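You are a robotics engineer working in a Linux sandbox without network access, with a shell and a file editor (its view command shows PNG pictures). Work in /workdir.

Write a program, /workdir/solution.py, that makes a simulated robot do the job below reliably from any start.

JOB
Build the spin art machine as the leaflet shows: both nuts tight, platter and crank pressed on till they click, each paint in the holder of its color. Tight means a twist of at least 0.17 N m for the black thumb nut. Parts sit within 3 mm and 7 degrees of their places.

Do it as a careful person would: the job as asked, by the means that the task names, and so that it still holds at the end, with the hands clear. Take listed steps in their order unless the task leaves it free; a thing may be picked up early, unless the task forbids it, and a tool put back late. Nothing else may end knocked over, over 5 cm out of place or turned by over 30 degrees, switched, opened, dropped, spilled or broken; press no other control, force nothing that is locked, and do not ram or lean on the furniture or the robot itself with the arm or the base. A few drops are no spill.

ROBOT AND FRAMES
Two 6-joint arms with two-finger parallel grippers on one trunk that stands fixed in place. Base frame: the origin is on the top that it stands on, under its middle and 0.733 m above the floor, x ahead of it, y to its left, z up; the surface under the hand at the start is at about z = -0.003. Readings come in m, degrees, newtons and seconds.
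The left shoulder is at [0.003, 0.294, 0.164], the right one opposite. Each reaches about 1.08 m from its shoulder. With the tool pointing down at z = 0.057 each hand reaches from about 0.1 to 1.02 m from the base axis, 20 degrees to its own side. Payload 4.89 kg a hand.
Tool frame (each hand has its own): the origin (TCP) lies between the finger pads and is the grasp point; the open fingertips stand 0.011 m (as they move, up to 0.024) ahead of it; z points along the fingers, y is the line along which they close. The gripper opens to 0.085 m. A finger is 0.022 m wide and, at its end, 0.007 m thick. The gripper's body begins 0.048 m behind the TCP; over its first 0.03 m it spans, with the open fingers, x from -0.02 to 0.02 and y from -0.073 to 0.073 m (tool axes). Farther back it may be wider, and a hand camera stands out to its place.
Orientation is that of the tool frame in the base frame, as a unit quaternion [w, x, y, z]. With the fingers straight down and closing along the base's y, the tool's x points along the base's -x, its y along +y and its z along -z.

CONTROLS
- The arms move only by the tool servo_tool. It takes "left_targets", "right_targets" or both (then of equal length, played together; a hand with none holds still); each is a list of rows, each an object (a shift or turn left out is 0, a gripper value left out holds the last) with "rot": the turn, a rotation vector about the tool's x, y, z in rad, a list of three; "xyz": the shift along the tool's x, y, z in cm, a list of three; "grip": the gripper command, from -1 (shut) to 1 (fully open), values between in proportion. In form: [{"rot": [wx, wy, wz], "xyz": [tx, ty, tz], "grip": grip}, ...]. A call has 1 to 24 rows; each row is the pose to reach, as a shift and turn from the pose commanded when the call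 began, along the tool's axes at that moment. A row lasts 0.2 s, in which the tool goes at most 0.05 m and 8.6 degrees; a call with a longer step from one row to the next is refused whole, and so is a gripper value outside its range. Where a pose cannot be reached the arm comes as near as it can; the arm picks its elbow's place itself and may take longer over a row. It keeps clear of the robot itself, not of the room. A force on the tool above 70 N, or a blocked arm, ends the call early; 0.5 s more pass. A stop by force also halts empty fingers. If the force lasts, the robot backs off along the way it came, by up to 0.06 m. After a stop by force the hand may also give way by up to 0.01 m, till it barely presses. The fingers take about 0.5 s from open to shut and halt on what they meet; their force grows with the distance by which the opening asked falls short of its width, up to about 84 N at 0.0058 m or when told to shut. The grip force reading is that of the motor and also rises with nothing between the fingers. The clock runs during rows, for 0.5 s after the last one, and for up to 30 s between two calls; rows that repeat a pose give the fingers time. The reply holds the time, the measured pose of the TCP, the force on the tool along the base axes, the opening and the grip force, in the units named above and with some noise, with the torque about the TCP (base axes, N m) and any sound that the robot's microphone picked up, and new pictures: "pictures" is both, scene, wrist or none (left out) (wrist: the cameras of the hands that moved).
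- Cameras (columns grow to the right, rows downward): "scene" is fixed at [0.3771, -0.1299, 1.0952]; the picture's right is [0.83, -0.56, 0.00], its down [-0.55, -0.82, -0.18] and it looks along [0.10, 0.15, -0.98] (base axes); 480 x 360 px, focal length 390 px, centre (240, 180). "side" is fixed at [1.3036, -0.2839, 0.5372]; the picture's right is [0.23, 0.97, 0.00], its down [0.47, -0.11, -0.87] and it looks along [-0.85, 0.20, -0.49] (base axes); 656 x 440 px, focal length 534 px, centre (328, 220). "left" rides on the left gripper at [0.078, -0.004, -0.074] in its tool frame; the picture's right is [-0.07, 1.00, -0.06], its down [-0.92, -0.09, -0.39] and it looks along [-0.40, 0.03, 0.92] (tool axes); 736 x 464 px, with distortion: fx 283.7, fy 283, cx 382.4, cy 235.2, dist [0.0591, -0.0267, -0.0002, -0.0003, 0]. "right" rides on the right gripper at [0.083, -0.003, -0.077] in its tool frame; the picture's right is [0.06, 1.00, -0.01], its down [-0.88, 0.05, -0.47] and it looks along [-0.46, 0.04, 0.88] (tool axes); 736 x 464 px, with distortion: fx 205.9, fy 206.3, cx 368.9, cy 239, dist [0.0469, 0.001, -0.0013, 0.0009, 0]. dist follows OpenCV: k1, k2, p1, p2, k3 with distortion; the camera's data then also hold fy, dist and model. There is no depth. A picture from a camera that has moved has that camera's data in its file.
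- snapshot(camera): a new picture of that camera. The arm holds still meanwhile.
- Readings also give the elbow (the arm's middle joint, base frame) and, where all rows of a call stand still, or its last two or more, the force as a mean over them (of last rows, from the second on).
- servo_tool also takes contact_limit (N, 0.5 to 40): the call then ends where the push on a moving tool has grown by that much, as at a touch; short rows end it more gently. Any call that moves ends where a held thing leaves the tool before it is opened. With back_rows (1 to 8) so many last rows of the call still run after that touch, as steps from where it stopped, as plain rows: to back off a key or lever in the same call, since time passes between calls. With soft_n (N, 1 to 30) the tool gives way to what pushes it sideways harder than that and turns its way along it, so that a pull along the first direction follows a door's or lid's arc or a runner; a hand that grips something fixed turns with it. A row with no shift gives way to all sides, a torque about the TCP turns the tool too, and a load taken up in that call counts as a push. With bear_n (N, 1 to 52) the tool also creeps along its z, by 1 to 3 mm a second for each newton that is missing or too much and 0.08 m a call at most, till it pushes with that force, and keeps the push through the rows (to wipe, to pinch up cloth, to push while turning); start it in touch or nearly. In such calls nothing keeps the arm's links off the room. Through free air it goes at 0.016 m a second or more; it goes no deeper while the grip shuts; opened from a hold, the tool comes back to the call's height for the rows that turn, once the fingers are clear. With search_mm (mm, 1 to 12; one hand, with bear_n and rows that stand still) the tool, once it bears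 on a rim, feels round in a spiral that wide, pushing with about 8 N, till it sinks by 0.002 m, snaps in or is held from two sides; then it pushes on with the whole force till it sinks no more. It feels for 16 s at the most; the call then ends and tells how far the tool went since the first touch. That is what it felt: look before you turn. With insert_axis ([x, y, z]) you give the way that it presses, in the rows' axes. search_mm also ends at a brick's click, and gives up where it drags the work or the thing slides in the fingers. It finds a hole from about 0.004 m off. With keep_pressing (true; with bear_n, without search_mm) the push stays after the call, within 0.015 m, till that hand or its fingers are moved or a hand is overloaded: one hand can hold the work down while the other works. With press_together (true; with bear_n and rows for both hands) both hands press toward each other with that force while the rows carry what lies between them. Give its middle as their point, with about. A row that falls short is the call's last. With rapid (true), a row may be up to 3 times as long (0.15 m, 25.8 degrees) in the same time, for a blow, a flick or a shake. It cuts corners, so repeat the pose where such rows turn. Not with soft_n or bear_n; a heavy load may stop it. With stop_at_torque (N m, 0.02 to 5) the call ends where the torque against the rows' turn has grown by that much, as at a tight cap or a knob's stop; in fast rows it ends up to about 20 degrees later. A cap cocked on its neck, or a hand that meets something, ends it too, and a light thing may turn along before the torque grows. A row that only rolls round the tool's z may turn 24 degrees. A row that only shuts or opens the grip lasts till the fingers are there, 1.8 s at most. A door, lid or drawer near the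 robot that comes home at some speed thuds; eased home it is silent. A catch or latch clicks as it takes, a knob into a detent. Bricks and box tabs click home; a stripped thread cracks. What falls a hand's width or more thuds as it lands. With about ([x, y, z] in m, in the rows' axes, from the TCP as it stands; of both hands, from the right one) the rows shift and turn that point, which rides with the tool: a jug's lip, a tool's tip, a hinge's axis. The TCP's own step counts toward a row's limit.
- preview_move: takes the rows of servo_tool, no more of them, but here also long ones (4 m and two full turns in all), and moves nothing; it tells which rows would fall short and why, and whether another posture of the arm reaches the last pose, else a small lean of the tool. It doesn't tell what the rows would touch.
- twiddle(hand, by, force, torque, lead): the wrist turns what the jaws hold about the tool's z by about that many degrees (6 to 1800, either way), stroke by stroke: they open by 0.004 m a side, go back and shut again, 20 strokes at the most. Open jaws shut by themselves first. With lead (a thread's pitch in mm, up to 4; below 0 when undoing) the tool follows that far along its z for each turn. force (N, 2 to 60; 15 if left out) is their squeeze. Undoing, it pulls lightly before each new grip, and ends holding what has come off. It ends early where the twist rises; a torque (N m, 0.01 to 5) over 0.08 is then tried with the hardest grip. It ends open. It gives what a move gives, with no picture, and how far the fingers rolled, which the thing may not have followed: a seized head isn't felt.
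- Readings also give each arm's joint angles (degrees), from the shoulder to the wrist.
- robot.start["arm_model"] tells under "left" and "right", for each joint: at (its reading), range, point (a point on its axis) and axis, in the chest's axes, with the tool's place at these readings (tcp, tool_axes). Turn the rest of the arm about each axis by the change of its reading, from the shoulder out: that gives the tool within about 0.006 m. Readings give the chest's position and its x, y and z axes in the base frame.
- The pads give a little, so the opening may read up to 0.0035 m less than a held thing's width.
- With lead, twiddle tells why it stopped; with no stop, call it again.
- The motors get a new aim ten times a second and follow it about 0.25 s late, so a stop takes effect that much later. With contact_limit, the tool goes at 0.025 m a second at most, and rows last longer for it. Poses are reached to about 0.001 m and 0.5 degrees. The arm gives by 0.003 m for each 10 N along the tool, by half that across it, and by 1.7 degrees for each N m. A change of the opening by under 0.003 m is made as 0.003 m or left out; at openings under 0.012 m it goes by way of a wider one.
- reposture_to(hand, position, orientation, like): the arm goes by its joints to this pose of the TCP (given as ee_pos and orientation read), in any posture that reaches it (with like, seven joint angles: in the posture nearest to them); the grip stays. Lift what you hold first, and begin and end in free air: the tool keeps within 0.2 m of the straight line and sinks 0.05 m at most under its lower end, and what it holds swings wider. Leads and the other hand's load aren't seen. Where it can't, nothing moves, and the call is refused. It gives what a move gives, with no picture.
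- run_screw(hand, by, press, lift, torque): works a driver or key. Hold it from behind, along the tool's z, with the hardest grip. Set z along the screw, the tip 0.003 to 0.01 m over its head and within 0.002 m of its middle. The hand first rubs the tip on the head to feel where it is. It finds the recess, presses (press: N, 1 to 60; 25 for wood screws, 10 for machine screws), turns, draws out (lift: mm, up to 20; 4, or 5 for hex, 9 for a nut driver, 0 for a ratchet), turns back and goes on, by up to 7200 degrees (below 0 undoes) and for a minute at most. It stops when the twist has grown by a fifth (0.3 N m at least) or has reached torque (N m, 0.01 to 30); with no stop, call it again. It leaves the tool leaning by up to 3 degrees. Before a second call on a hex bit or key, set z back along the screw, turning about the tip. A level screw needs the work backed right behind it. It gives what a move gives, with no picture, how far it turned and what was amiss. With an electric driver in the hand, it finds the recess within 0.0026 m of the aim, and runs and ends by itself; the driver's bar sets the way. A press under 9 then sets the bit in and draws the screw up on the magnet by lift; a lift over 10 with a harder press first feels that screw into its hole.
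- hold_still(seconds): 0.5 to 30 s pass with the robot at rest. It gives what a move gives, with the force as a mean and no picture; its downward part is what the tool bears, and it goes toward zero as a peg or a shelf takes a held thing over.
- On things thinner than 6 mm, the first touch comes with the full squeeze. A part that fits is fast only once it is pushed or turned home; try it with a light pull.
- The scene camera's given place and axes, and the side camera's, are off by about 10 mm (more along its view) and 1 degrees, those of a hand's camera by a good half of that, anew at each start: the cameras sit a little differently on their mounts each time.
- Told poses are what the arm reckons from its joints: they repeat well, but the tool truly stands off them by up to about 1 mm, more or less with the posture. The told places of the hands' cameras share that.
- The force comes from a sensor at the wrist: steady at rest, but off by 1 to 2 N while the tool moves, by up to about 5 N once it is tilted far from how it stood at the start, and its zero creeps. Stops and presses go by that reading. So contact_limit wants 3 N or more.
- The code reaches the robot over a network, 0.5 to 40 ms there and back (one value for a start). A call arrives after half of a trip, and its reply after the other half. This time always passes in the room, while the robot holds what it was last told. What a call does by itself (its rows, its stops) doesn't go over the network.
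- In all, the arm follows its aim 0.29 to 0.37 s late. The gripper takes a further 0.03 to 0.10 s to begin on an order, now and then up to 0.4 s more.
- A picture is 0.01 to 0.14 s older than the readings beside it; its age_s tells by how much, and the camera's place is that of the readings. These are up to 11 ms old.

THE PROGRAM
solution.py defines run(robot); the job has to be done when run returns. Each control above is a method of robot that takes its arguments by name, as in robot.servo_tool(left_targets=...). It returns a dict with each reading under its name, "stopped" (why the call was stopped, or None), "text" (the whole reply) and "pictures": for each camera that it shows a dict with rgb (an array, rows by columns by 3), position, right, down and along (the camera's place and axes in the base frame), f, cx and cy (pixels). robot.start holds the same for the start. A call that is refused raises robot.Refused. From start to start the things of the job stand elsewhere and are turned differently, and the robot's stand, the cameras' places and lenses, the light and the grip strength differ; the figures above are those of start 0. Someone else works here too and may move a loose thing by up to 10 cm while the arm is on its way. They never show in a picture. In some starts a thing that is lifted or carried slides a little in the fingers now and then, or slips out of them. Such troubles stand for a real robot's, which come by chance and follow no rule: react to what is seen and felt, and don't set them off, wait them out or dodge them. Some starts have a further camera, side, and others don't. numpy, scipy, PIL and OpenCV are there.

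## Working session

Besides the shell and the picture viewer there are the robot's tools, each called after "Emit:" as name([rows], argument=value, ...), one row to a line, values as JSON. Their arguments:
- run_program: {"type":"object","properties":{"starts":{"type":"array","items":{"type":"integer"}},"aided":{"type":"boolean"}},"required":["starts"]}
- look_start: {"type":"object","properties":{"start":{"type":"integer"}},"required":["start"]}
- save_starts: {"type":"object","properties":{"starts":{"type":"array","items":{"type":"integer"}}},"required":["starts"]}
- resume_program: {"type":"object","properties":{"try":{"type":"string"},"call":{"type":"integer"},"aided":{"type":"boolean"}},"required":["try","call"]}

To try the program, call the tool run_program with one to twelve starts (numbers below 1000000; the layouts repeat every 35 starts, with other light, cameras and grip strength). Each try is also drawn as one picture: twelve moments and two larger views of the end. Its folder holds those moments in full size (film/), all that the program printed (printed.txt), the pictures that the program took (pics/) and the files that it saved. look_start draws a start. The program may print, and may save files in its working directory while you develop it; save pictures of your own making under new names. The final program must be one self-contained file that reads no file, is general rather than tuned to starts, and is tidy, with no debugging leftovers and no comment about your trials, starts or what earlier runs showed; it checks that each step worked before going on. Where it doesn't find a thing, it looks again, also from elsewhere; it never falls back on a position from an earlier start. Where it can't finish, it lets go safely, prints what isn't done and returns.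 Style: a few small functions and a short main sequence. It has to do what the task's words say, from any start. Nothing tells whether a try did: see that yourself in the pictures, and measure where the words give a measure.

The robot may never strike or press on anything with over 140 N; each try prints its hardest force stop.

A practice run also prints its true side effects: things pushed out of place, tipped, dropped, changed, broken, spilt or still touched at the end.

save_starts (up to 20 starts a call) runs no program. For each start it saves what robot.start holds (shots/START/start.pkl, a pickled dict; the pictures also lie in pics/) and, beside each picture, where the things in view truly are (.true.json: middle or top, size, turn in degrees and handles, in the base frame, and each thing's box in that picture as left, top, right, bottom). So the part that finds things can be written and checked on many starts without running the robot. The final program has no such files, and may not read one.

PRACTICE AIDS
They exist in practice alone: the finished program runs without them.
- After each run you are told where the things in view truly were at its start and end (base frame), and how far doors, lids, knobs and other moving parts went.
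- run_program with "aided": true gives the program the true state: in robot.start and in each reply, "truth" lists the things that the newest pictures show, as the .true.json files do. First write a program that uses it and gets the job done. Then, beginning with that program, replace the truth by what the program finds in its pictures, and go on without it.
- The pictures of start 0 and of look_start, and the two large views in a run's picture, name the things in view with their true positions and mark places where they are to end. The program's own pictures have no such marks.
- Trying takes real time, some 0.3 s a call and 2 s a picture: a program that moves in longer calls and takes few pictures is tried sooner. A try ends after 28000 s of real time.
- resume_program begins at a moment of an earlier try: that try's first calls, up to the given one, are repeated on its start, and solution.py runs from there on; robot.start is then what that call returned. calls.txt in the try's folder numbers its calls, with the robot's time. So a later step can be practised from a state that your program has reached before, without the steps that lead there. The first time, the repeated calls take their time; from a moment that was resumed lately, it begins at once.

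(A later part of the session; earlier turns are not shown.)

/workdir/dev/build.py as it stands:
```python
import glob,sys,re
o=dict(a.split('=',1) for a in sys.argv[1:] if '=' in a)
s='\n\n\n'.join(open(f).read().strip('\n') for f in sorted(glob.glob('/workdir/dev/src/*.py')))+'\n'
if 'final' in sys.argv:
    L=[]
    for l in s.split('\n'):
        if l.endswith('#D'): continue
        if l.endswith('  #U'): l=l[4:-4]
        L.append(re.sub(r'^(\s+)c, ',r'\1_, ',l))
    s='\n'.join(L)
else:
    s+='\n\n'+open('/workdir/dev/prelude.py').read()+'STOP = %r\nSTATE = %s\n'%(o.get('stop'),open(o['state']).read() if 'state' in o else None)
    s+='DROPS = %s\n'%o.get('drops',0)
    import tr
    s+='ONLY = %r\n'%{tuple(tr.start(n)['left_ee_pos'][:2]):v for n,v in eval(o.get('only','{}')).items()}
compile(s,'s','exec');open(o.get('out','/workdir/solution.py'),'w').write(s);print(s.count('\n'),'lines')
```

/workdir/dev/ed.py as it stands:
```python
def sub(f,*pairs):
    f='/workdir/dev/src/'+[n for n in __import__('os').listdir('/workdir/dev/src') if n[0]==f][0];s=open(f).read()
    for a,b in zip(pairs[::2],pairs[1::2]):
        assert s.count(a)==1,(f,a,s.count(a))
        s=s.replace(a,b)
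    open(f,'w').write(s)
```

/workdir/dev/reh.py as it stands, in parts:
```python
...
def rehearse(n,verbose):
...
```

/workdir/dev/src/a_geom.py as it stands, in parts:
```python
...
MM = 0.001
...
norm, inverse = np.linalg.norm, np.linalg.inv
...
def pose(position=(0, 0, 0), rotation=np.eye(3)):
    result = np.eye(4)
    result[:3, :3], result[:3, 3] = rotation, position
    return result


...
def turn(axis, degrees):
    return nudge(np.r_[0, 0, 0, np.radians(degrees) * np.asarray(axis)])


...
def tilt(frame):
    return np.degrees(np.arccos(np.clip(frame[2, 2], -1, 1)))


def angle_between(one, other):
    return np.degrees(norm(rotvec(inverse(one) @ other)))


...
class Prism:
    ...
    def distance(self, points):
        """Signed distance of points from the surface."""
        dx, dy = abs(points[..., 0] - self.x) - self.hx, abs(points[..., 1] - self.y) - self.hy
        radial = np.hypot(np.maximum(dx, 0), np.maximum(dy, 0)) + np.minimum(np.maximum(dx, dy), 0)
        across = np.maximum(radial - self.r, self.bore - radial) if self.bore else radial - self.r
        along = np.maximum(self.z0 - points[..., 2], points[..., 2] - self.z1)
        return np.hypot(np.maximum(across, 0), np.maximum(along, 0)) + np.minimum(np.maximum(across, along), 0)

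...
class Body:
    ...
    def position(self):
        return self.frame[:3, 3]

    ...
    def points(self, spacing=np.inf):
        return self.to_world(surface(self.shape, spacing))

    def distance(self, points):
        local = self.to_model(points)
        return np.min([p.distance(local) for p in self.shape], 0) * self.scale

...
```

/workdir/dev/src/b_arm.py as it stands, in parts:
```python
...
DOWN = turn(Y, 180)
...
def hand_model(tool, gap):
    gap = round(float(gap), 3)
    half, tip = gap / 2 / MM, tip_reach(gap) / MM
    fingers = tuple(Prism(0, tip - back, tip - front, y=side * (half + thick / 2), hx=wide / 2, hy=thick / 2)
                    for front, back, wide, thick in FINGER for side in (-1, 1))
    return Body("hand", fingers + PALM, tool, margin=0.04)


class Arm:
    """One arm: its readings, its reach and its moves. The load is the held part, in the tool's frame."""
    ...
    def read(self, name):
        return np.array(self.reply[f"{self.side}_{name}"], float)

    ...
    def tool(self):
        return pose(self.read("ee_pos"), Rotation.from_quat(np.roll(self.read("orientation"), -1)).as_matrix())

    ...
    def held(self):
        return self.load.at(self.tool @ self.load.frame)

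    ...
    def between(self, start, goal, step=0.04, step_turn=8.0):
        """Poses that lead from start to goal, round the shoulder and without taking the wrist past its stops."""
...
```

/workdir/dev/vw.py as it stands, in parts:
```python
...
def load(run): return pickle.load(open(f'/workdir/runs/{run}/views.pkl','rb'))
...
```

View /workdir/runs/021_start188/film.png

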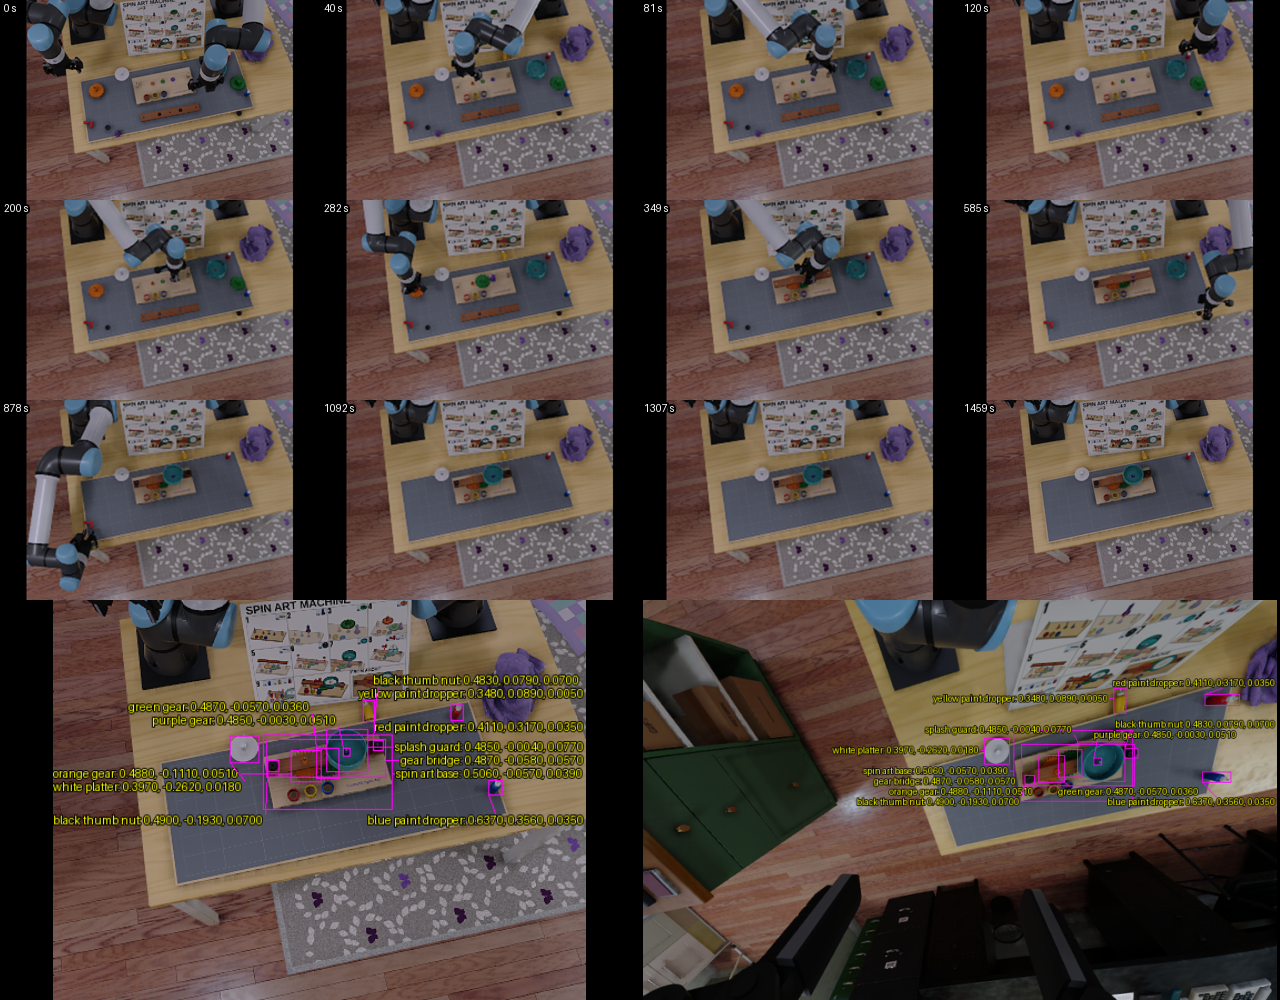

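```bash
cd /workdir; head -3 runs/021_start188/calls.txt | cut -c1-300; grep -n -E "^ *(33[5-9]|34[0-3])\b" runs/021_start188/calls.txt | cut -c1-300; for s in 195 175; do echo == $s; grep -v -E "seek|  up [0-9]" runs/021_start$s/log.txt | sed -n '/===== crank/,/===== platter/p' | cut -c1-170; done
```

```text
1 2.2 s servo_tool
2 4.9 s servo_tool
3 6.6 s servo_tool
335:335 868.3 s snapshot
336:336 877.9 s servo_tool
337:337 877.9 s snapshot
338:338 881.1 s servo_tool
339:339 882.4 s servo_tool
340:340 884.3 s servo_tool
341:341 891.5 s servo_tool
342:342 892.8 s servo_tool
343:343 894.9 s servo_tool
== 195
 346 1013 ===== crank
 346 1013 inspect [ 0.69  -0.391  0.003] left cost 17 dist 0.11 [-0.   -0.64 -0.77]
 353 1023 grasp crank at [ 0.7094 -0.3774  0.011 ] tilt 91 left cost 39.2 pitch 90 tooltilt 57 gripz 6.6 crowd 0.0 leaf 1
 353 1023   opening 10
 355 1042   before grasp 0.78 [-0.1  0.1  0. ] [o052]
 356 1045   short by -0.0 None
 357 1046   gap 13.6 of 12.5 66.9 [ 4.5 -1.8 -1.7]
 358 1048 set down crank [ 0.675 -0.081  0.011] cost 32.9 tilt 90 tooltilt 60
 360 1057   at 0.1 [ 3.3 -2.4  0.4]
 362 1061 inspect [ 0.654 -0.086  0.003] right cost 7 dist 0.11 [-0. -0. -1.]
 371 1077 grasp crank at [ 0.6744 -0.0823  0.0106] tilt 91 right cost 18.0 pitch 62 tooltilt 29 gripz 10 crowd 0.0 leaf 0
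 371 1077   opening 10
 374 1088   before grasp 0.67 [ 0.8 -0.9  0. ] [o053]
 375 1091   short by -0.1 None
 376 1092   gap 14.8 of 14.5 66.0 [3.2 0.2 1.4]
 377 1094 set down crank [ 0.668 -0.025  0.012] cost 32.9 tilt 90 tooltilt 28
 379 1104   at -0.4 [ 1.8 -0.4  3.9]
 381 1107 inspect [ 0.646 -0.03   0.003] right cost 7 dist 0.11 [-0. -0. -1.]
 388 1115 grasp crank at [ 0.6685 -0.0249  0.0107] tilt 90 right cost 18.1 pitch 62 tooltilt 28 gripz 10 crowd 0.0 leaf 0
 388 1115   opening 10
 391 1126   before grasp 0.66 [ 0.4 -0.6  0. ] [o054]
 392 1129   short by -0.2 None
 393 1130   gap 14.8 of 14.5 66.7 [2.3 0.2 0.9]
 394 1132 set down crank [ 0.669 -0.099  0.011] cost 32.8 tilt 90 tooltilt 28
 396 1143   at -0.7 [2.3 0.  1.1]
 398 1146 inspect [ 0.647 -0.104  0.003] right cost 7 dist 0.11 [-0. -0. -1.]
 405 1154 grasp crank at [ 0.6692 -0.0992  0.0106] tilt 90 right cost 18.0 pitch 62 tooltilt 28 gripz 10 crowd 0.0 leaf 0
 405 1154   opening 10
 409 1166   before grasp 0.70 [ 0.6 -0.6  0. ] [o055]
 410 1169   short by -0.1 None
 411 1170   gap 14.8 of 14.5 67.2 [2.7 0.2 1.3]
 412 1172 set down crank [ 0.674 -0.072  0.012] cost 32.9 tilt 90 tooltilt 28
 414 1182   at -0.6 [ 3.2 -0.3  2.9]
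 416 1186 inspect [ 0.652 -0.076  0.003] right cost 7 dist 0.11 [-0. -0. -1.]
 423 1193 grasp crank at [ 0.6742 -0.0727  0.011 ] tilt 90 right cost 28.5 pitch 54 tooltilt 36 gripz 15 crowd 0.5 leaf 0
 423 1193   opening 10
 427 1207   before grasp 0.70 [ 0.3 -0.6  0. ] [o056]
 428 1210   short by 0.2 None
 429 1211   gap 14.8 of 14.5 67.3 [2.7 0.6 2.1]
 430 1213 set down crank [0.55  0.186 0.003] cost 1.4 tilt 0 tooltilt 54
 434 1232   at 0.2 [ 4.5 -0.1  4.1]
 436 1235 TROUBLE the crank cannot be held right
 438 1239 inspect [0.552 0.2   0.003] left cost 5 dist 0.11 [-0. -0. -1.]
 448 1260 grasp crank at [0.5499 0.1849 0.002 ] tilt 0 left cost 7.7 pitch 0 tooltilt 0 gripz 2.5 crowd 0.0 leaf 0
 448 1260   opening 10
 451 1268   before grasp 0.56 [-0.1  0.1  0. ] [o057]
 452 1271   short by -0.2 None
 453 1273   gap 16.8 of 16.6 66.5 [ 0.  -0.8  0.3]
 458 1280   base moved [ 0.3 -0.2 -0.2] 0.07 deg sup 0.78 [o058]
 458 1280   load 0.48 gap 16.8 67.0 [o059]
 458 1280   slid? 0.62 [ 2.5 -0.  -1.5] aside 1.0 tip 5.0
 460 1282   load 0.49 gap 16.8 66.6 [o060]
 460 1282   slid? 0.59 [ 0.9 -0.3 -0.7] aside 0.4 tip 1.7
 460 1282   base moved [ 0.1 -0.1 -0.1] 0.07 deg sup 0.77 [o061]
 462 1286   lowered to 1.7 [-0.3  0.3  4. ] off [-0.2  0.2]
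 464 1289 inspect [ 0.439 -0.103  0.082] left cost 6 dist 0.13 [-0. -0. -1.]
 469 1295   base moved [-0.2  0.3 -0.2] 0.07 deg sup 0.75 [o062]
 469 1295   confirm 0.59 [-0.3  0.6  0.3] [o063]
 469 1295 reach over right cost 9.4 (0,)
 473 1305   base moved [-0.4 -0.2  0.6] 0.21 deg sup 0.80 [o064]
 475 1309   top at 2.58 [0.3 0.4 1. ] clicks [0, 0]
 476 1311   pressed 20 [-2.3  0.6 20.6] None
 477 1314     heard snap
 477 1314   pressed 35 [-5.2 -1.7 35.1] snap
 479 1316   top at 1.52 [1.1 0.9 1.8]
 480 1318 ===== platter
== 175
 342 1005 ===== crank
 342 1005 inspect [ 0.794 -0.281  0.01 ] left cost 15 dist 0.11 [ 0.23 -0.39 -0.89]
 349 1015 grasp crank at [ 0.8016 -0.3027  0.0174] tilt 91 left cost 38.2 pitch 90 tooltilt 26 gripz 16.6 crowd 0.0 leaf 0
 349 1015   opening 10
 352 1037   before grasp 0.71 [-0.5 -0.1  0. ] [o052]
 353 1040   short by -0.3 None
 354 1041   gap 32.0 of 31.2 34.0 [-1.9 -0.9  2.1]
 355 1043 set down crank [ 0.577 -0.348  0.018] cost 32.4 tilt 90 tooltilt 24
 357 1050 TROUBLE something slipped out of the left hand
 359 1054 inspect [ 0.704 -0.303  0.01 ] left cost 12 dist 0.11 [ 0.12 -0.21 -0.97]
 366 1061 inspect [ 0.746 -0.312  0.01 ] left cost 15 dist 0.12 [-0.   -0.45 -0.89]
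 373 1072 grasp crank at [ 0.7241 -0.3188  0.0174] tilt 90 right cost 72.2 pitch 90 tooltilt 10 gripz 6.6 crowd 0.0 leaf 49
 373 1072 grasp crank at [ 0.7241 -0.3188  0.0174] tilt 90 right cost 18.7 pitch 62 tooltilt 28 gripz 15 crowd 0.0 leaf 74
 373 1072 make room cost inf
 373 1072 inspect [ 0.746 -0.312  0.01 ] left cost 15 dist 0.11 [-0.   -0.45 -0.89]
 380 1100 grasp crank at [ 0.7241 -0.3189  0.0172] tilt 90 right cost 72.3 pitch 90 tooltilt 16 gripz 6.6 crowd 0.0 leaf 48
 380 1100 TROUBLE the crank is out of reach
 382 1121 inspect [ 0.746 -0.312  0.01 ] left cost 15 dist 0.11 [-0.   -0.45 -0.89]
 389 1128 grasp crank at [ 0.7241 -0.319   0.0173] tilt 89 right cost 72.3 pitch 90 tooltilt 15 gripz 6.6 crowd 0.0 leaf 48
 389 1128 grasp crank at [ 0.7241 -0.319   0.0173] tilt 89 right cost 18.7 pitch 62 tooltilt 27 gripz 10 crowd 0.0 leaf 73
 389 1128 make room cost inf
 389 1128 inspect [ 0.746 -0.312  0.01 ] left cost 15 dist 0.11 [-0.   -0.45 -0.89]
 396 1158 grasp crank at [ 0.7242 -0.3189  0.0173] tilt 90 right cost 72.1 pitch 90 tooltilt 9 gripz 6.6 crowd 0.0 leaf 49
 396 1158 TROUBLE the crank is out of reach
 398 1178 inspect [ 0.746 -0.312  0.01 ] left cost 15 dist 0.11 [-0.   -0.45 -0.89]
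 405 1186 grasp crank at [ 0.7241 -0.3188  0.0173] tilt 90 right cost 72.2 pitch 90 tooltilt 15 gripz 6.6 crowd 0.0 leaf 48
 405 1186 grasp crank at [ 0.7241 -0.3188  0.0173] tilt 90 right cost 18.7 pitch 62 tooltilt 28 gripz 10 crowd 0.0 leaf 74
 405 1186 make room cost inf
 405 1186 inspect [ 0.746 -0.312  0.01 ] left cost 15 dist 0.11 [-0.   -0.45 -0.89]
 412 1214 grasp crank at [ 0.7243 -0.3188  0.0174] tilt 89 right cost 72.1 pitch 90 tooltilt 15 gripz 6.6 crowd 0.0 leaf 48
 412 1214 TROUBLE the crank is out of reach
 414 1235 inspect [ 0.746 -0.312  0.01 ] left cost 15 dist 0.11 [-0.   -0.45 -0.89]
 421 1243 grasp crank at [ 0.724  -0.3188  0.0177] tilt 90 right cost 71.9 pitch 90 tooltilt 16 gripz 6.6 crowd 0.0 leaf 48
 421 1243 grasp crank at [ 0.724  -0.3188  0.0177] tilt 90 right cost 18.6 pitch 62 tooltilt 28 gripz 10 crowd 0.0 leaf 74
 421 1243 make room cost inf
 421 1243 inspect [ 0.746 -0.312  0.01 ] left cost 15 dist 0.11 [-0.   -0.45 -0.89]
 428 1271 grasp crank at [ 0.7242 -0.319   0.0173] tilt 89 right cost 72.2 pitch 90 tooltilt 10 gripz 6.6 crowd 0.0 leaf 48
 428 1271 TROUBLE the crank is out of reach
 430 1291 inspect [ 0.746 -0.312  0.01 ] left cost 15 dist 0.11 [-0.   -0.45 -0.89]
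 437 1299 grasp crank at [ 0.7241 -0.319   0.0173] tilt 89 right cost 72.1 pitch 90 tooltilt 9 gripz 6.6 crowd 0.0 leaf 48
 437 1299 grasp crank at [ 0.7241 -0.319   0.0173] tilt 89 right cost 18.5 pitch 62 tooltilt 27 gripz 10 crowd 0.0 leaf 73
 437 1299 make room cost inf
 437 1299 inspect [ 0.746 -0.312  0.01 ] left cost 15 dist 0.11 [-0.   -0.45 -0.89]
 444 1327 grasp crank at [ 0.724  -0.3187  0.0175] tilt 90 right cost 72.0 pitch 90 tooltilt 15 gripz 6.6 crowd 0.0 leaf 48
 444 1327 TROUBLE the crank is out of reach
 446 1349 inspect [ 0.746 -0.312  0.01 ] left cost 15 dist 0.11 [-0.   -0.45 -0.89]
 453 1356 grasp crank at [ 0.7239 -0.3192  0.0172] tilt 90 right cost 72.3 pitch 90 tooltilt 10 gripz 6.6 crowd 0.0 leaf 49
 453 1356 grasp crank at [ 0.7239 -0.3192  0.0172] tilt 90 right cost 18.6 pitch 62 tooltilt 28 gripz 15 crowd 0.0 leaf 74
 453 1356 make room cost inf
 453 1356 inspect [ 0.745 -0.312  0.01 ] left cost 15 dist 0.11 [-0.   -0.45 -0.89]
 460 1384 grasp crank at [ 0.7242 -0.3193  0.0167] tilt 85 left cost 36.5 pitch -110 tooltilt 25 gripz 15 crowd 0.0 leaf 0
 460 1384   opening 10
 462 1398   before grasp 0.35 [ 0.3 -0.2  0. ] [o053]
 463 1402   short by 0.2 None
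 464 1403   gap 14.8 of 14.4 33.8 [-1.7 -1.8  1.8]
 465 1404 set down crank [0.256 0.108 0.018] cost 33.5 tilt 90 tooltilt 20
 469 1424   at 0.2 [-1.  -1.3  0.8]
 471 1427 inspect [0.266 0.126 0.01 ] left cost 4 dist 0.11 [-0. -0. -1.]
 478 1435 grasp crank at [0.2558 0.1085 0.0182] tilt 83 left cost 13.2 pitch -35 tooltilt 48 gripz 10 crowd 0.0 leaf 0
 478 1435   opening 10
 481 1445   before grasp 0.56 [ 0.3 -0.2  0. ] [o054]
 482 1448   short by -0.0 None
 483 1449   gap 14.8 of 14.4 33.9 [ 0.4 -0.4 -0.8]
 484 1451 set down crank [ 0.577 -0.307  0.01 ] cost 1.2 tilt 0 tooltilt 35
 488 1465   at 1.8 [-2.2 -2.4  2.8]
 490 1468 inspect [ 0.591 -0.307  0.01 ] right cost 8 dist 0.11 [ 0.12 -0.21 -0.97]
 499 1485 grasp crank at [ 0.5753 -0.3063  0.0087] tilt 0 left cost 12.3 pitch 12 tooltilt 12 gripz 2.5 crowd 0.0 leaf 0
 499 1485   opening 10
 504 1500   before grasp 0.74 [0.4 0.  0. ] [o055]
 505 1504   short by 0.1 None
 506 1505   gap 16.9 of 16.5 34.2 [-0.9 -0.9  1. ]
 511 1514   base moved [-0.4 -0.2  0.2] 0.03 deg sup 0.79 [o056]
 511 1514   load 0.51 gap 16.9 33.4 [o057]
 513 1516   load 0.48 gap 16.9 34.0 [o058]
 513 1516   slid? 0.72 [ 2.5 -0.4 -2.2] aside 0.9 tip 0.6
 513 1516   base moved [0.1 0.2 0.1] 0.01 deg sup 0.79 [o059]
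 515 1519   lowered to 7.6 [ 0.5 -0.1  0.1] off [-0.3 -0.7]
 516 1522     heard snap
 516 1522   felt to -0.4 stopped in row 2 (left hand): it sank and bears again, or is held from two sides; the commanded pose is now the measured one off [ 0.4 -0.7]
 517 1524   lowered to -0.4 [ 0.2  0.1 -0.4] off [ 0.4 -0.7]
 519 1527 inspect [ 0.426 -0.144  0.089] left cost 7 dist 0.13 [-0. -0. -1.]
 524 1533   base moved [ 0.1 -0.1 -0.2] 0.01 deg sup 0.82 [o060]
 524 1533   confirm 0.58 [-0.6 -0.1 -1.4] [o061]
 524 1533 reach over right cost 9.2 (0,)
 528 1542   base moved [-0.4  0.   0.2] 0.08 deg sup 0.74 [o062]
 530 1547   top at 1.02 [-1.5 -0.6  0. ] clicks [1, 0]
 531 1549   pressed 20 [-3.1 -2.2 19.6] None
 533 1552   top at 0.91 [-0.9 -0.5  0. ]
 534 1554 ===== platter
```

```bash
cd /workdir; for s in 207; do echo == $s; grep -v -E "seek|  up [0-9]" runs/021_start$s/log.txt | sed -n '/===== second nut/,/===== splash/p' | cut -c1-220; done; cat dev/src/d_parts.py
```

```text
== 207
 254  637 ===== second nut
 254  637 inspect [0.661 0.073 0.006] left cost 7 dist 0.10 [-0. -0. -1.]
 262  652 grasp second nut at [0.6518 0.0744 0.0055] tilt 92 left cost 32.9 pitch -110 tooltilt 18 gripz 2.5 crowd 0.0 leaf 1
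 262  652   opening 10
 264  661   before grasp 0.46 [-0.1 -0.5  0. ] [o037]
 265  664   short by -0.9 None
 266  665   gap 24.6 of 23.5 43.2 [ 0.9 -0.1 -0.2]
 267  667 set down second nut [0.586 0.237 0.017] cost 33.1 tilt 90 tooltilt 20
 269  679   at 0.4 [1.4 0.  0.2]
 271  682 inspect [0.58  0.244 0.006] left cost 5 dist 0.10 [-0. -0. -1.]
 278  690 grasp second nut at [0.586  0.237  0.0172] tilt 90 left cost 12.9 pitch -35 tooltilt 55 gripz 2.5 crowd 0.0 leaf 0
 278  690   opening 10
 281  702   before grasp 0.66 [-0.3  0.4  0. ] [o038]
 282  705   short by -0.3 None
 283  706   gap 24.6 of 23.5 43.1 [ 0.4 -0.1 -0.8]
 287  715   base moved [ 0.7 -0.6 -0.9] 0.39 deg sup 0.59 [o039]
 287  715   load 0.75 gap 24.6 43.0 [o040]
 289  716   load 0.78 gap 24.6 43.0 [o041]
 289  716   base moved [ 0.7 -0.4 -0.3] 0.09 deg sup 0.61 [o042]
 291  719   lowered to 13.2 [ 1.4 -1.1  0. ] off [0.9 0.6]
 292  726   felt to 9.0 stopped in row 2 (left hand): it sank and bears again, or is held from two sides; the commanded pose is now the measured one off [-0.9  1.4]
 293  727   lowered to 9.0 [ 1.6 -1.5 -0.9] off [-0.9  1.3]
 295  730 inspect [0.412 0.134 0.067] left cost 5 dist 0.12 [-0. -0. -1.]
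 301  738   base moved [-0.4  1.5  1.2] 0.09 deg sup 0.61 [o043]
 301  738   confirm 0.71 [ 0.1 -0.   0.6] [o044]
 301  738 reach over left cost 9.8 (-75, 0, 75, 140, -140)
 303  739   base moved [-0.1 -0.2  0.3] 0.06 deg sup 0.67 [o045]
 305  744   nut stands off 7.31
 308  749 hold right cost -3.3 tilt 0
 313  762   holds with [-3.6 -1.9 12.7]
 314  826   twiddle 1130.0 7 None sunk 2.2 None [-1.9, -0.3, 12.2]
 316  897   twiddle 1080.0 7 None sunk 3.0 None [-1.7, -0.4, 12.6]
 318  901   twiddle 0.0 0 the force on the tool passed its limit at 70 N (the readings are from after the stop); the commanded pose is now the measured one sunk 0.1 None [-2.2, 0.3, 1.4]
 327  925   nut stands off -4.61
 328  927 TROUBLE the second nut is not tight
 330  930 inspect [0.411 0.135 0.068] left cost 5 dist 0.12 [-0. -0. -1.]
 335  935   base moved [0.4 0.2 0.3] 1.46 deg sup 0.21 [o046]
 335  935 inspect [0.433 0.005 0.021] left cost 6 dist 0.28 [-0. -0. -1.]
 344  945   base refound [-1.3 14.3  1.4] 0.5 deg sup 0.64 [o047]
 344  945   confirm 0.69 [ 0.3 -0.9 -6.4] [o048]
 344  945 reach over left cost 9.7 (-75, 0, 75, 140, -140)
 346  949   base moved [-0.  -0.7 -0.5] 0.13 deg sup 0.67 [o049]
 348  954   nut stands off 0.91
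 351  960 hold right cost -3.3 tilt 0
 356  972   holds with [-3.4 -1.3 12.9]
 357 1010   twiddle 484.0 5 the twist at the wrist rose to the torque asked for sunk 0.4 None [-0.5, -0.9, 12.5]
 365 1030   nut stands off -0.56
 366 1032 ===== splash guard
# ---------------------------------------------------------------- the kit and the workplace, in mm

P = Prism
PIN_X, POST_X, HOLDER_X, HOLDER_Y, PLATE, BRIDGE_TOP = 54.8, 137.6, (-100.3, -55.2, -10.0), -72.2, 15.7, 42.0
HOLDERS = tuple(P(16, 0, 14, x=x, y=HOLDER_Y, bore=12.3) for x in HOLDER_X)
BASE = (P(2, -PLATE, 0, y=-20, hx=155.5, hy=71.7),
        *[P(11.9, 0, 0, x=x) for x in (-PIN_X, 0, PIN_X)],
        *[P(3, 0, height, x=x) for x, height in ((-PIN_X, 25), (0, 39), (PIN_X, 25))],
        *HOLDERS,
        *[P(r, z0, z1, x=x) for x in (-POST_X, POST_X) for r, z0, z1 in ((10, 0, 32), (3, 32, 55))])
BRIDGE = (P(0.5, 0, 10, hx=152, hy=18.7), *[P(9.1, 10, 10, x=x) for x in (-PIN_X, PIN_X)],
          *[P(2.9, 10, 10, x=x) for x in (-POST_X, 0, POST_X)])
PURPLE = P(17.8, 0, 9, teeth=10), P(8.8, 9, 51.5), P(3.2, 51.5, 60, coloured=False)
GREEN = P(42, 0, 8.3, teeth=26), P(18, 8.3, 18.4, teeth=10), P(8, 18.4, 30.5, bore=2.9)
ORANGE = P(42, 9.5, 17.7, teeth=26), P(11, 0, 9.5), P(8.7, 17.7, 51.5), P(3.2, 51.5, 60, coloured=False)
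GUARD = P(52.2, 0, 28.8, bore=48.6), P(48.8, 0, 2.3, bore=9.6)
PLATTER = P(39.4, 0, 4.2), P(7.6, 4.2, 25.3)
DROPPER = P(11.9, 0, 38.4), P(7.3, 42.5, 50.4, coloured=False), P(2.1, 50.4, 60, coloured=False)
NUT = P(12.3, 4.8, 15.6, bore=2.9), P(7.7, 0, 4.8, bore=3.1)
CRANK = P(8.8, 0, 13.3), P(7.6, 0, 33.3, x=33), P(0.3, 0, 7.8, x=16.5, hx=16.5, hy=5.5)

BOARD = (P(0, -100, 0, hx=430, hy=170),)
MAT = (P(0, -1, 0, hx=425, hy=165),)
TABLE = (P(0, -300, -12, hx=3000, hy=3000),)
LEAFLET = (P(0, -2, 0, y=150, hx=210, hy=150),)
LEAFLET_LEAN = shift(y=-0.094) @ turn(X, 62)
LEAFLET_PROP = P(0, 0, 200, y=30, hx=150, hy=30), P(0, 0, 3, hx=210, hy=96)
TRUNK = P(40, 0, 1200), P(60, 0, 110)
ARM_FOOT = (P(80, 0, 230),)
PITCHES = [0] + [sign * by for by in (12, 24, 35, 45, 54, 62, 75, 90, 110, 135) for sign in (1, -1)]


@dataclass(frozen=True)
class Grip:
    """Fingers across an axis: their lowest point, the width between them and the step between closing directions."""
    z: float
    width: float
    x: float = 0.0
    aside: float = 0.0
    step: int = 15

    def holds(self, body):
        """The tool's poses, each with its pitch against the part's axis and a price for being off centre."""
        first, reach = heading(body.frame[2]) * (self.step < 180), tip_reach(self.width * body.scale)
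        for yaw, pitch in itertools.product(first + np.arange(0, 360, self.step), PITCHES):
            for inset in (1, 4, 7.5, 11, 14) if pitch else (11,):
                height = self.z * body.scale + inset * MM * abs(np.sin(np.radians(pitch)))
                crossing = shift(x=self.x * body.scale) @ turn(Z, yaw) @ shift(y=self.aside * body.scale, z=height)
                back = shift(x=np.sign(pitch) * (11 - inset) * MM, z=0.004 * (abs(pitch) > 62) - reach)
                tool = body.frame @ crossing @ DOWN @ turn(Y, pitch) @ back
                if abs(tool[2, 1]) < 0.55:
                    yield tool, pitch, abs(inset - np.interp(abs(pitch), (0, 62, 75), (11, 1, 4))) / 8


class GripFromBelow(Grip):
    """The same for a part that stands on its head, aslant, so that the part can be laid on its side."""

    def holds(self, body):
        for tool, pitch, price in super().holds(body.at(body.frame @ shift(z=2 * self.z * body.scale) @ turn(X, 180))):
            if 30 < abs(pitch) < 63:
                yield tool, 180 - abs(pitch), price


@dataclass(frozen=True)
class Pinch:
    """Fingers on two faces: the height midway, the thickness and how far the tips go past the axis at x."""
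    z: float
    width: float
    x: float = 0.0
    past: float = 3.0
    yaws: range = range(0, 360, 6)

    def holds(self, body):
        middle = body.frame @ shift(self.x * body.scale, 0, self.z * body.scale)
        back = self.past * body.scale - tip_reach(self.width * body.scale)
        for yaw, roll, skew, aside in itertools.product(self.yaws, (90, -90), (0, 7, -7), (0, 4, -4, 7, -7)):
            tool = middle @ turn(Z, yaw) @ turn(Y, 90) @ turn(Z, roll + skew) @ shift(aside * MM, 0, back)
            yield tool, 90, 2 + abs(aside) / 8 + abs(skew) / 2


@dataclass(frozen=True)
class Part:
    """A part and its seat on the base. It first meets its pin at the height entry, and fits at these turns."""
    shape: tuple
    colour: Colour
    grips: tuple
    seat: tuple
    entry: float
    turns: range = range(0, 360, 15)
    stands_off: float = 0.0
    soft: bool = False


RED, BLACK = Colour(0, 18, (0.4, 0.65)), Colour(0, 360, (0.5, 0.3), (1.1, 0.45))
YELLOW, BLUE = Colour(45, 16, (0.55, 0.8), (0.4, 0.8)), Colour(226, 22, (0.3, 0.55))
BLACK_IN_SHADE = replace(BLACK, brightness=(0.44, 0.18))
PAINTS = {"red paint": RED, "yellow paint": YELLOW, "blue paint": BLUE}
PARTS = {
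    "bridge": Part(BRIDGE, Colour(22, 16, (0.25, 0.5)),
                   (*[Grip(2, 38.4, x, step=180) for x in (0, -27, 27)], Pinch(5, 10, yaws=range(90, 360, 180))),
                   (0, 0, 32), 60, range(0, 360, 180)),
    "splash guard": Part(GUARD, Colour(191, 24, (0.35, 0.6)), (Grip(10, 4, aside=50.2),), (PIN_X, 0, BRIDGE_TOP), 60),
    "green gear": Part(GREEN, Colour(135, 36, (0.2, 0.4)), (Grip(20, 16), Pinch(4.2, 8.3, past=-27)), (0, 0, 0), 40),
    "purple gear": Part(PURPLE, Colour(268, 28, (0.25, 0.45)), (Grip(28, 17.6),), (PIN_X, 0, 0), 27),
    "platter": Part(PLATTER, Colour(0, 360, (0.24, 0.13), (1.35, 1.7)), (Grip(6, 15.4), Pinch(2.1, 4.2, past=-25)),
                    (PIN_X, 0, 52), 60, stands_off=1.5),
    "crank": Part(CRANK, RED, (Grip(2.5, 17.6, step=180), Grip(10, 15.4, x=33), Grip(15, 15.4, x=33),
                               GripFromBelow(11, 17.6, step=180), Pinch(6.6, 13.3), Pinch(16.6, 33.3, x=33)),
                  (-PIN_X, 0, 52), 60, range(1), stands_off=1.5),
    "orange gear": Part(ORANGE, Colour(27, 14, (0.3, 0.8), (0.5, 1.0)), (Grip(28, 17.6), Pinch(13.6, 8.2, past=-27)),
                        (-PIN_X, 0, 0), 27),
    **{name: Part(DROPPER, PAINTS[name], (Grip(18, 23.8),), (x, HOLDER_Y, 0), 15, soft=True)
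       for name, x in zip(PAINTS, HOLDER_X)},
    **{f"{name} nut": Part(NUT, BLACK, (Grip(2.5, 24.8), GripFromBelow(13, 24.8), Pinch(7.8, 15.6)),
                           (x, 0, BRIDGE_TOP), 55, stands_off=7.0)
       for name, x in (("first", -POST_X), ("second", POST_X))},
}
```

```bash
cd /workdir/dev; cat ed.py; cat rh; grep -n "def cheapest" -A16 src/a_geom.py; ls
```

```text
def sub(f,*pairs):
    f='/workdir/dev/src/'+[n for n in __import__('os').listdir('/workdir/dev/src') if n[0]==f][0];s=open(f).read()
    for a,b in zip(pairs[::2],pairs[1::2]):
        assert s.count(a)==1,(f,a,s.count(a))
        s=s.replace(a,b)
    open(f,'w').write(s)
export OMP_NUM_THREADS=1 OPENBLAS_NUM_THREADS=1
python reh.py "list($1)[0::2]" $2 > o0 2>&1 &
python reh.py "list($1)[1::2]" $2 > o1 2>&1; wait; cat o0 o1
95:def cheapest(priced, surcharge):
96-    """The lowest total and its choice among (price, choice) pairs; the surcharge is reckoned only while it matters."""
97-    best = np.inf, None
98-    for price, choice in sorted(priced, key=lambda pair: pair[0]):
99-        if price >= best[0]:
100-            break
101-        best = min(best, (price + surcharge(choice), choice), key=lambda pair: pair[0])
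102-    return best
103-
104-
105-# ---------------------------------------------------------------- solid models
106-
107-TOOTH_DEPTH, TOOTH_FOOT, TOOTH_TIP = 6.3, 2.7, 1.4
108-
109-
110-@dataclass(frozen=True)
111-class Prism:
all.txt
build.py
cal
cal4.pkl
collect.py
ed.py
exp1.py
gaps.py
geofit.py
geofit2.py
geofit3.py
ims0.pkl
ims1.pkl
leaf.py
leaf2.py
lg
lib0.py
m0.png
m1.png
m2.png
mont.py
o0
o1
off.py
ov.py
par.sh
plan.py
prelude.py
reh.py
rh
rv.py
show.py
src
src_bak1
src_bak2
src_bak3
src_bak4
src_bak5
src_bak6
t1.py
t10.py
t11.py
t12.py
t13.py
t14.py
t2.py
t20.py
t21.py
t22.py
t23.py
t24.py
t25.py
t26.py
t27.py
t28.py
t29.py
t3.py
t30.py
t31.py
t32.py
t33.py
t34.py
t35.py
t36.py
t37.py
t38.py
t39.py
t4.py
t40.py
t5.py
t6.py
t7.py
t8.py
t9.py
tr.py
v.png
v2.png
vw.py
```

```bash
cd /workdir/dev; python - <<'E'
from ed import sub
sub('b', '''            routes += [(price, [rise, drop]), (price + (80 if self.load else 30), [rise, self.rest, drop])]
''', '''            routes += [(price, [rise, drop]), (price + (80 if self.load else 30), [rise, self.rest, drop])]
            if self.load:
                level = self.between(rise, drop)
                routes += [(price - share, [level[int(share * len(level))], drop]) for share in (0.25, 0.5)]
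''', '''"""Goes up, across and down to the goal, as low as is safe, and if need be by way of its rest."""''',
'''"""Goes up, across and down to the goal, as low as is safe, if need be by its rest. A load climbs aslant."""''')
sub('f', '''    places = [(prices[i], pose(spots[i]) @ turn(Z, yaw))
''', '''    places = [(prices[i] + 8 * norm(spots[i] - arm.held.position), pose(spots[i]) @ turn(Z, yaw))
''')
E
python build.py; time bash rh "[13,0,20,2]"
```

```text
1795 lines
## 13 The spin art machine is built. 1126 s robot, 51 cpu
   redpain along cost 106 200.0
   redpain along cost 106 -100.3
   yellowp set down yellow paint [0.476 0.204 0.017] cost 34.4 tilt 90 tooltilt 0
   yellowp along cost 106 200.0
   yellowp along cost 106 -55.2
   bluepai along cost 106 -10.0
## 20 The spin art machine is built. 1117 s robot, 74 cpu
   crank grasp crank at [ 0.7086 -0.3779 0.0126] tilt 99 left cost 42.3 pitch 90 tooltilt 58 gripz 6.6 crowd 0.5 leaf 0
   crank set down crank [ 0.664 -0.228 0.011] cost 34.7 tilt 90 tooltilt 54
   redpain along cost 106 -100.3
   redpain l travel<come_alongside<insert {blue paint: (-1, 6)}
   yellowp along cost 106 -55.2
   bluepai along cost 106 -10.0
## 0 The spin art machine is built. 1216 s robot, 91 cpu
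   crank grasp crank at [ 0.8002 -0.3026 0.0175] tilt 86 left cost 38.7 pitch 90 tooltilt 27 gripz 16.6 crowd 0.0 leaf 0
   crank set down crank [ 0.678 -0.276 0.018] cost 33.9 tilt 90 tooltilt 24
   redpain along cost 106 200.0
   redpain along cost 106 -100.3
   yellowp along cost 106 200.0
   yellowp along cost 106 -55.2
   bluepai along cost 106 -10.0
## 2 The spin art machine is built. 1157 s robot, 55 cpu
   redpain along cost 106 -100.3
   yellowp along cost 106 -55.2
   bluepai set down blue paint [0.708 0.157 0.015] cost 34.1 tilt 90 tooltilt 20
   bluepai along cost 106 -10.0
real	2m26.916s
user	4m28.263s
sys	0m2.651s
```

```bash
cd /workdir/dev; cat reh.py | head -120; python reh.py "[20]" v 2>&1 | grep -A22 "===== red paint" | cut -c1-200
```

```text
# kinematic rehearsal: python reh.py layouts [v]
exec(open('off.py').read())
import os,inspect as insp,traceback
def state(n):
    for d in sorted(glob.glob('/workdir/runs/*_start*'),reverse=True):
        if int(d.split('start')[1])%35==n:
            f=sorted(glob.glob(d+'/state*.txt'),key=lambda f:int(f.split('state')[1][:-4]))
            if f:
                st=eval(open(f[0]).read())
                if len(st['loose'])>=11: return st
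    if os.path.exists('cal/bench%d.pkl'%n):
        base,board,leaf,loose,_=pickle.load(open('cal/bench%d.pkl'%n,'rb'));pk=lambda o:(o.frame,o.scale)
        return dict(base=pk(base),board=pk(board),leaflet=pk(leaf),loose={k:pk(v) for k,v in loose.items()})
def why(self,tool):
    ahead, inward, link = self.directions(tool[:3, 3], tool[:3, 2])
    wrist, offset = tool[:3, 3] - HAND_LENGTH * tool[:3, 2] - self.hub, SIDE_OFFSET * inward
    end = wrist - WRIST_LINK * link - offset
    span = norm(end)
    return 'span %.3f wr %.2f in %.2f roll %.0f at %s'%(span,norm(wrist[:2]),inward@tool[:3,2],self.roll(tool),tool[:3,3].round(2))
class Fake:
    class Refused(Exception): pass
    def __init__(s,n): s.start=tr.start(n);s.q=dict(s.start,stopped=None,text='');s.t=0;s.notes=[];s.B=None
    def put(s,side,p): s.q[side+'_ee_pos']=p[:3,3].copy();s.q[side+'_orientation']=np.roll(Rotation.from_matrix(p[:3,:3]).as_quat(),1)
    def servo_tool(s,**k):
        side=[x for x in('left','right') if x+'_targets' in k][0];a=[a for a in s.B.arms if a.side==side][0];t0=a.tool;rows=k[side+'_targets'];s.t+=.2*len(rows)+.5
        fs=[f.function for f in insp.stack(0)][2:];fs=[f for f in fs if f not in('follow','move','persist','assemble','run','<module>','place','go','send','<lambda>','rehearse')]
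        if 'grip' in rows[-1]:
            g=(rows[-1]['grip']+1)/2*WIDE;f=0
            if fs[:2]==['set_gap','pick']: g=[x for x in insp.stack(0) if x.function=='pick'][0].frame.f_locals['width'];f=50
            if fs[:2]==['set_gap','slide_leaflet']: g,f=.003,50
            s.q[side+'_finger_gap'],s.q[side+'_gripper_force']=g,f
        o=[x for x in s.B.arms if x is not a][0];ol=o.links(o.tool)[0];W={}
        for r in rows[::-1][::2][::-1]:
            p=t0@nudge(np.r_[np.array(r.get('xyz',[0,0,0]))/100,r.get('rot',[0,0,0])]);L,strain=a.links(p)
            if strain>.015: W['REACH']=why(a,p)
            H=hand_model(p,a.gap).points(14);Pn=np.r_[L,H];R=np.r_[LINK_RADII-.004*(np.arange(96)<16),np.zeros(len(H))]
            for b in s.B.things()+s.B.ground()+[Body('trunk',TRUNK),hand_model(o.tool,o.gap)]:
                if b.name=='leaflet' and fs[0] in('slide_leaflet','release','set_gap') and 'slide_leaflet' in fs: continue
                if b.name not in('leaflet','trunk','hand') and 'travel' not in fs and 'spin' not in fs: d=b.distance(L)-LINK_RADII
                elif not replace(b,margin=.008).intrusion(Pn,R): continue
                else: d=b.distance(Pn)-R
                if d.min()<(.006 if b.name in('leaflet','trunk','hand') else .001): W[b.name]=min(W.get(b.name,(9,0)),(round(d.min()/MM),int(min(6,d.argmin()//16))))
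            if ol is not None:
                d=(norm(Pn[::3,None]-ol[::2],axis=2)-R[::3,None]-LINK_RADII[::2]).min()
                if d<.015: W['arm']=min(W.get('arm',(99,0)),(round(d/MM),0))
        if W: s.notes.append('%s %s %s %s'%(s.step,side[0],'<'.join(fs),W))
        s.put(side,p);s.q['stopped']='touch' if fs[0]=='hold_base' and 'contact_limit' in k else None;s.q['heard']='snap' if 'bear_n' in k else None
        return dict(s.q)
    def twiddle(s,**k): s.t+=150;return dict(s.q,stopped='torque asked')
class V0:
    def __init__(s,a): s.arm=a
Arm.look=lambda a:V0(a);fit=lambda b,*a,**k:b;presence=lambda *a:1;check_load=lambda v:None;Bench.track_base=lambda b,v:True
V0.without=lambda s,b:s
def _seek(b,name,*a): b.loose[name]=b.true;return 1
_loc=Bench.locate
def locate(b,name):
    o=b.loose.get(name) or Body(name,PARTS[name].shape,pose(b.board.point(300,0)),b.base.scale);b.loose[name]=o
    if 3<tilt(o.frame)<31 and b.moved.get(name): o=levelled(o);o=o.at(shift(z=b.board.position[2]-o.position[2])@o.frame)
    b.true=o;b.moved[name]=1;return _loc(b,name)
Bench.moved={};Bench.seek=_seek;Bench.locate=locate;Bench.find_leaflet=lambda b,v:copy(b.leaflet)
_touch=touch
def touch(b,a,t): _touch(b,a,t);return BRIDGE_TOP+NUT[0].z1
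def rehearse(n,verbose):
    global hook,log,scan,fit_base,support,print
    st=state(n)
    if not st: return
    F=Fake(n);Bench.moved={};F.step='survey';out=[];t0=time.time()
    def log(*a,**k):
        l=' '.join(map(str,a))
        if l.startswith('====='): F.step=a[1].replace(' ','')[:7]
        c=__import__('re').search(r'cost (-?[\d.]+|inf)',l);lim=dict(inspect=32,grasp=36,set=26,slide=0,sweep=0,make=0,reach=22,hold=8).get(l.split()[0],99)
        if c and (float(c[1])>lim or verbose) or 'TROUBLE' in l: F.notes.append(F.step+' '+l)
    def know(B):
        B.look_from_above()
        for k in 'base','board','leaflet': setattr(B,k,replace(getattr(B,k),frame=np.array(st[k][0]),scale=st[k][1]))
        B.choose_rests();B.leaflet_home=B.leaflet
        for a in B.arms: B.calibrate(a,[])
        B.look_over_ends(B.base.point(y=-20)+0.04*unit(B.base.position))
        B.loose={m:Body(m,PARTS[m].shape,np.array(v[0]),v[1]) for m,v in st['loose'].items()}
    def hook(r,B,todo):
        F.B=B;B.leaflet=replace(B.leaflet,frame=np.array(st['leaflet'][0]));B.base=B.base.at(np.array(st['base'][0]));know(B)
    fit_base=lambda b,*a:b;support=lambda *a:1;import builtins;print=lambda *a:out.append(a[0])
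    try: run(F)
    except Exception: out.append(traceback.format_exc()[-300:])
    print=builtins.print;print('##',n,out[-1],'%.0f s robot, %.0f cpu'%(F.t,time.time()-t0));seen=set()
    for l in F.notes:
        if l[:25] not in seen or verbose: seen.add(l[:25]);print('  ',' '.join(l.replace("'",'').split())[:200],flush=True)
    sys.stdout.flush()
if __name__=='__main__':
    for n in eval(sys.argv[1]): rehearse(n,len(sys.argv)>2)
```

```bash
cd /workdir/dev; cat > t41.py <<'E'
import sys
sys.argv=['x']
src=open('reh.py').read().split("if __name__")[0]
exec(src)
_mv=Arm.move
def mv(a,goal,*r,**k):
    if a.load and 'paint' in a.load.name:
        import builtins
        B=a.robot.B
        path=a.between(a.tool,goal,0.01,5)
        d={n:round(min(o.distance(hand_model(p,a.gap).points(14)).min() for p in path)/MM) for n,o in B.loose.items()}
        builtins.print(a.load.name,a.tool[:3,3].round(3),'->',goal[:3,3].round(3),round(angle_between(a.tool,goal)),'tilt',round(tilt(a.tool@DOWN)),d,{n:o.position.round(3).tolist() for n,o in B.loose.items()})
    return _mv(a,goal,*r,**k)
Arm.move=mv
rehearse(20,False)
E
python t41.py | cut -c1-250 | head -30
```

```text
## 20 Not done: first nut, second nut, splash guard, crank, platter, red paint, yellow paint, blue paint. 720 s robot, 39 cpu
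   firstnu TROUBLE the holding hand finds no bridge
```

```bash
cd /workdir/dev; sed -i 's/def mv(/def move(/; s/Arm.move=mv/Arm.move=move/' t41.py; python t41.py | cut -c1-250 | head -12
```

```text
red paint [0.683 0.363 0.043] -> [0.683 0.363 0.073] 0 tilt 0 {'yellow paint': 151, 'blue paint': 31} {'yellow paint': [0.492, 0.39, 0.002], 'blue paint': [0.678, 0.293, 0.003]}
red paint [0.683 0.363 0.073] -> [0.681 0.087 0.085] 48 tilt 0 {'yellow paint': 164, 'blue paint': -1} {'yellow paint': [0.492, 0.39, 0.002], 'blue paint': [0.678, 0.293, 0.003]}
red paint [0.681 0.087 0.085] -> [ 0.574 -0.158  0.095] 42 tilt 0 {'yellow paint': 286, 'blue paint': 134} {'yellow paint': [0.492, 0.39, 0.002], 'blue paint': [0.678, 0.293, 0.003]}
red paint [ 0.574 -0.158  0.095] -> [ 0.508 -0.159  0.095] 0 tilt 0 {'yellow paint': 477, 'blue paint': 401} {'yellow paint': [0.492, 0.39, 0.002], 'blue paint': [0.678, 0.293, 0.003]}
red paint [ 0.508 -0.159  0.095] -> [ 0.508 -0.159  0.081] 0 tilt 0 {'yellow paint': 475, 'blue paint': 412} {'yellow paint': [0.492, 0.39, 0.002], 'blue paint': [0.678, 0.293, 0.003]}
red paint [ 0.508 -0.159  0.081] -> [ 0.508 -0.159  0.079] 0 tilt 0 {'yellow paint': 475, 'blue paint': 412} {'yellow paint': [0.492, 0.39, 0.002], 'blue paint': [0.678, 0.293, 0.003]}
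red paint [ 0.508 -0.159  0.079] -> [ 0.508 -0.159  0.057] 0 tilt 0 {'yellow paint': 469, 'blue paint': 407} {'yellow paint': [0.492, 0.39, 0.002], 'blue paint': [0.678, 0.293, 0.003]}
yellow paint [0.484 0.432 0.018] -> [0.484 0.432 0.048] 0 tilt 55 {'blue paint': 196} {'blue paint': [0.678, 0.293, 0.003]}
yellow paint [0.484 0.432 0.048] -> [0.627 0.211 0.074] 123 tilt 55 {'blue paint': 9} {'blue paint': [0.678, 0.293, 0.003]}
yellow paint [0.627 0.211 0.074] -> [ 0.585 -0.104  0.097] 100 tilt 41 {'blue paint': 20} {'blue paint': [0.678, 0.293, 0.003]}
yellow paint [ 0.585 -0.104  0.097] -> [ 0.519 -0.105  0.097] 0 tilt 35 {'blue paint': 272} {'blue paint': [0.678, 0.293, 0.003]}
yellow paint [ 0.519 -0.105  0.097] -> [ 0.519 -0.105  0.083] 0 tilt 35 {'blue paint': 275} {'blue paint': [0.678, 0.293, 0.003]}
```

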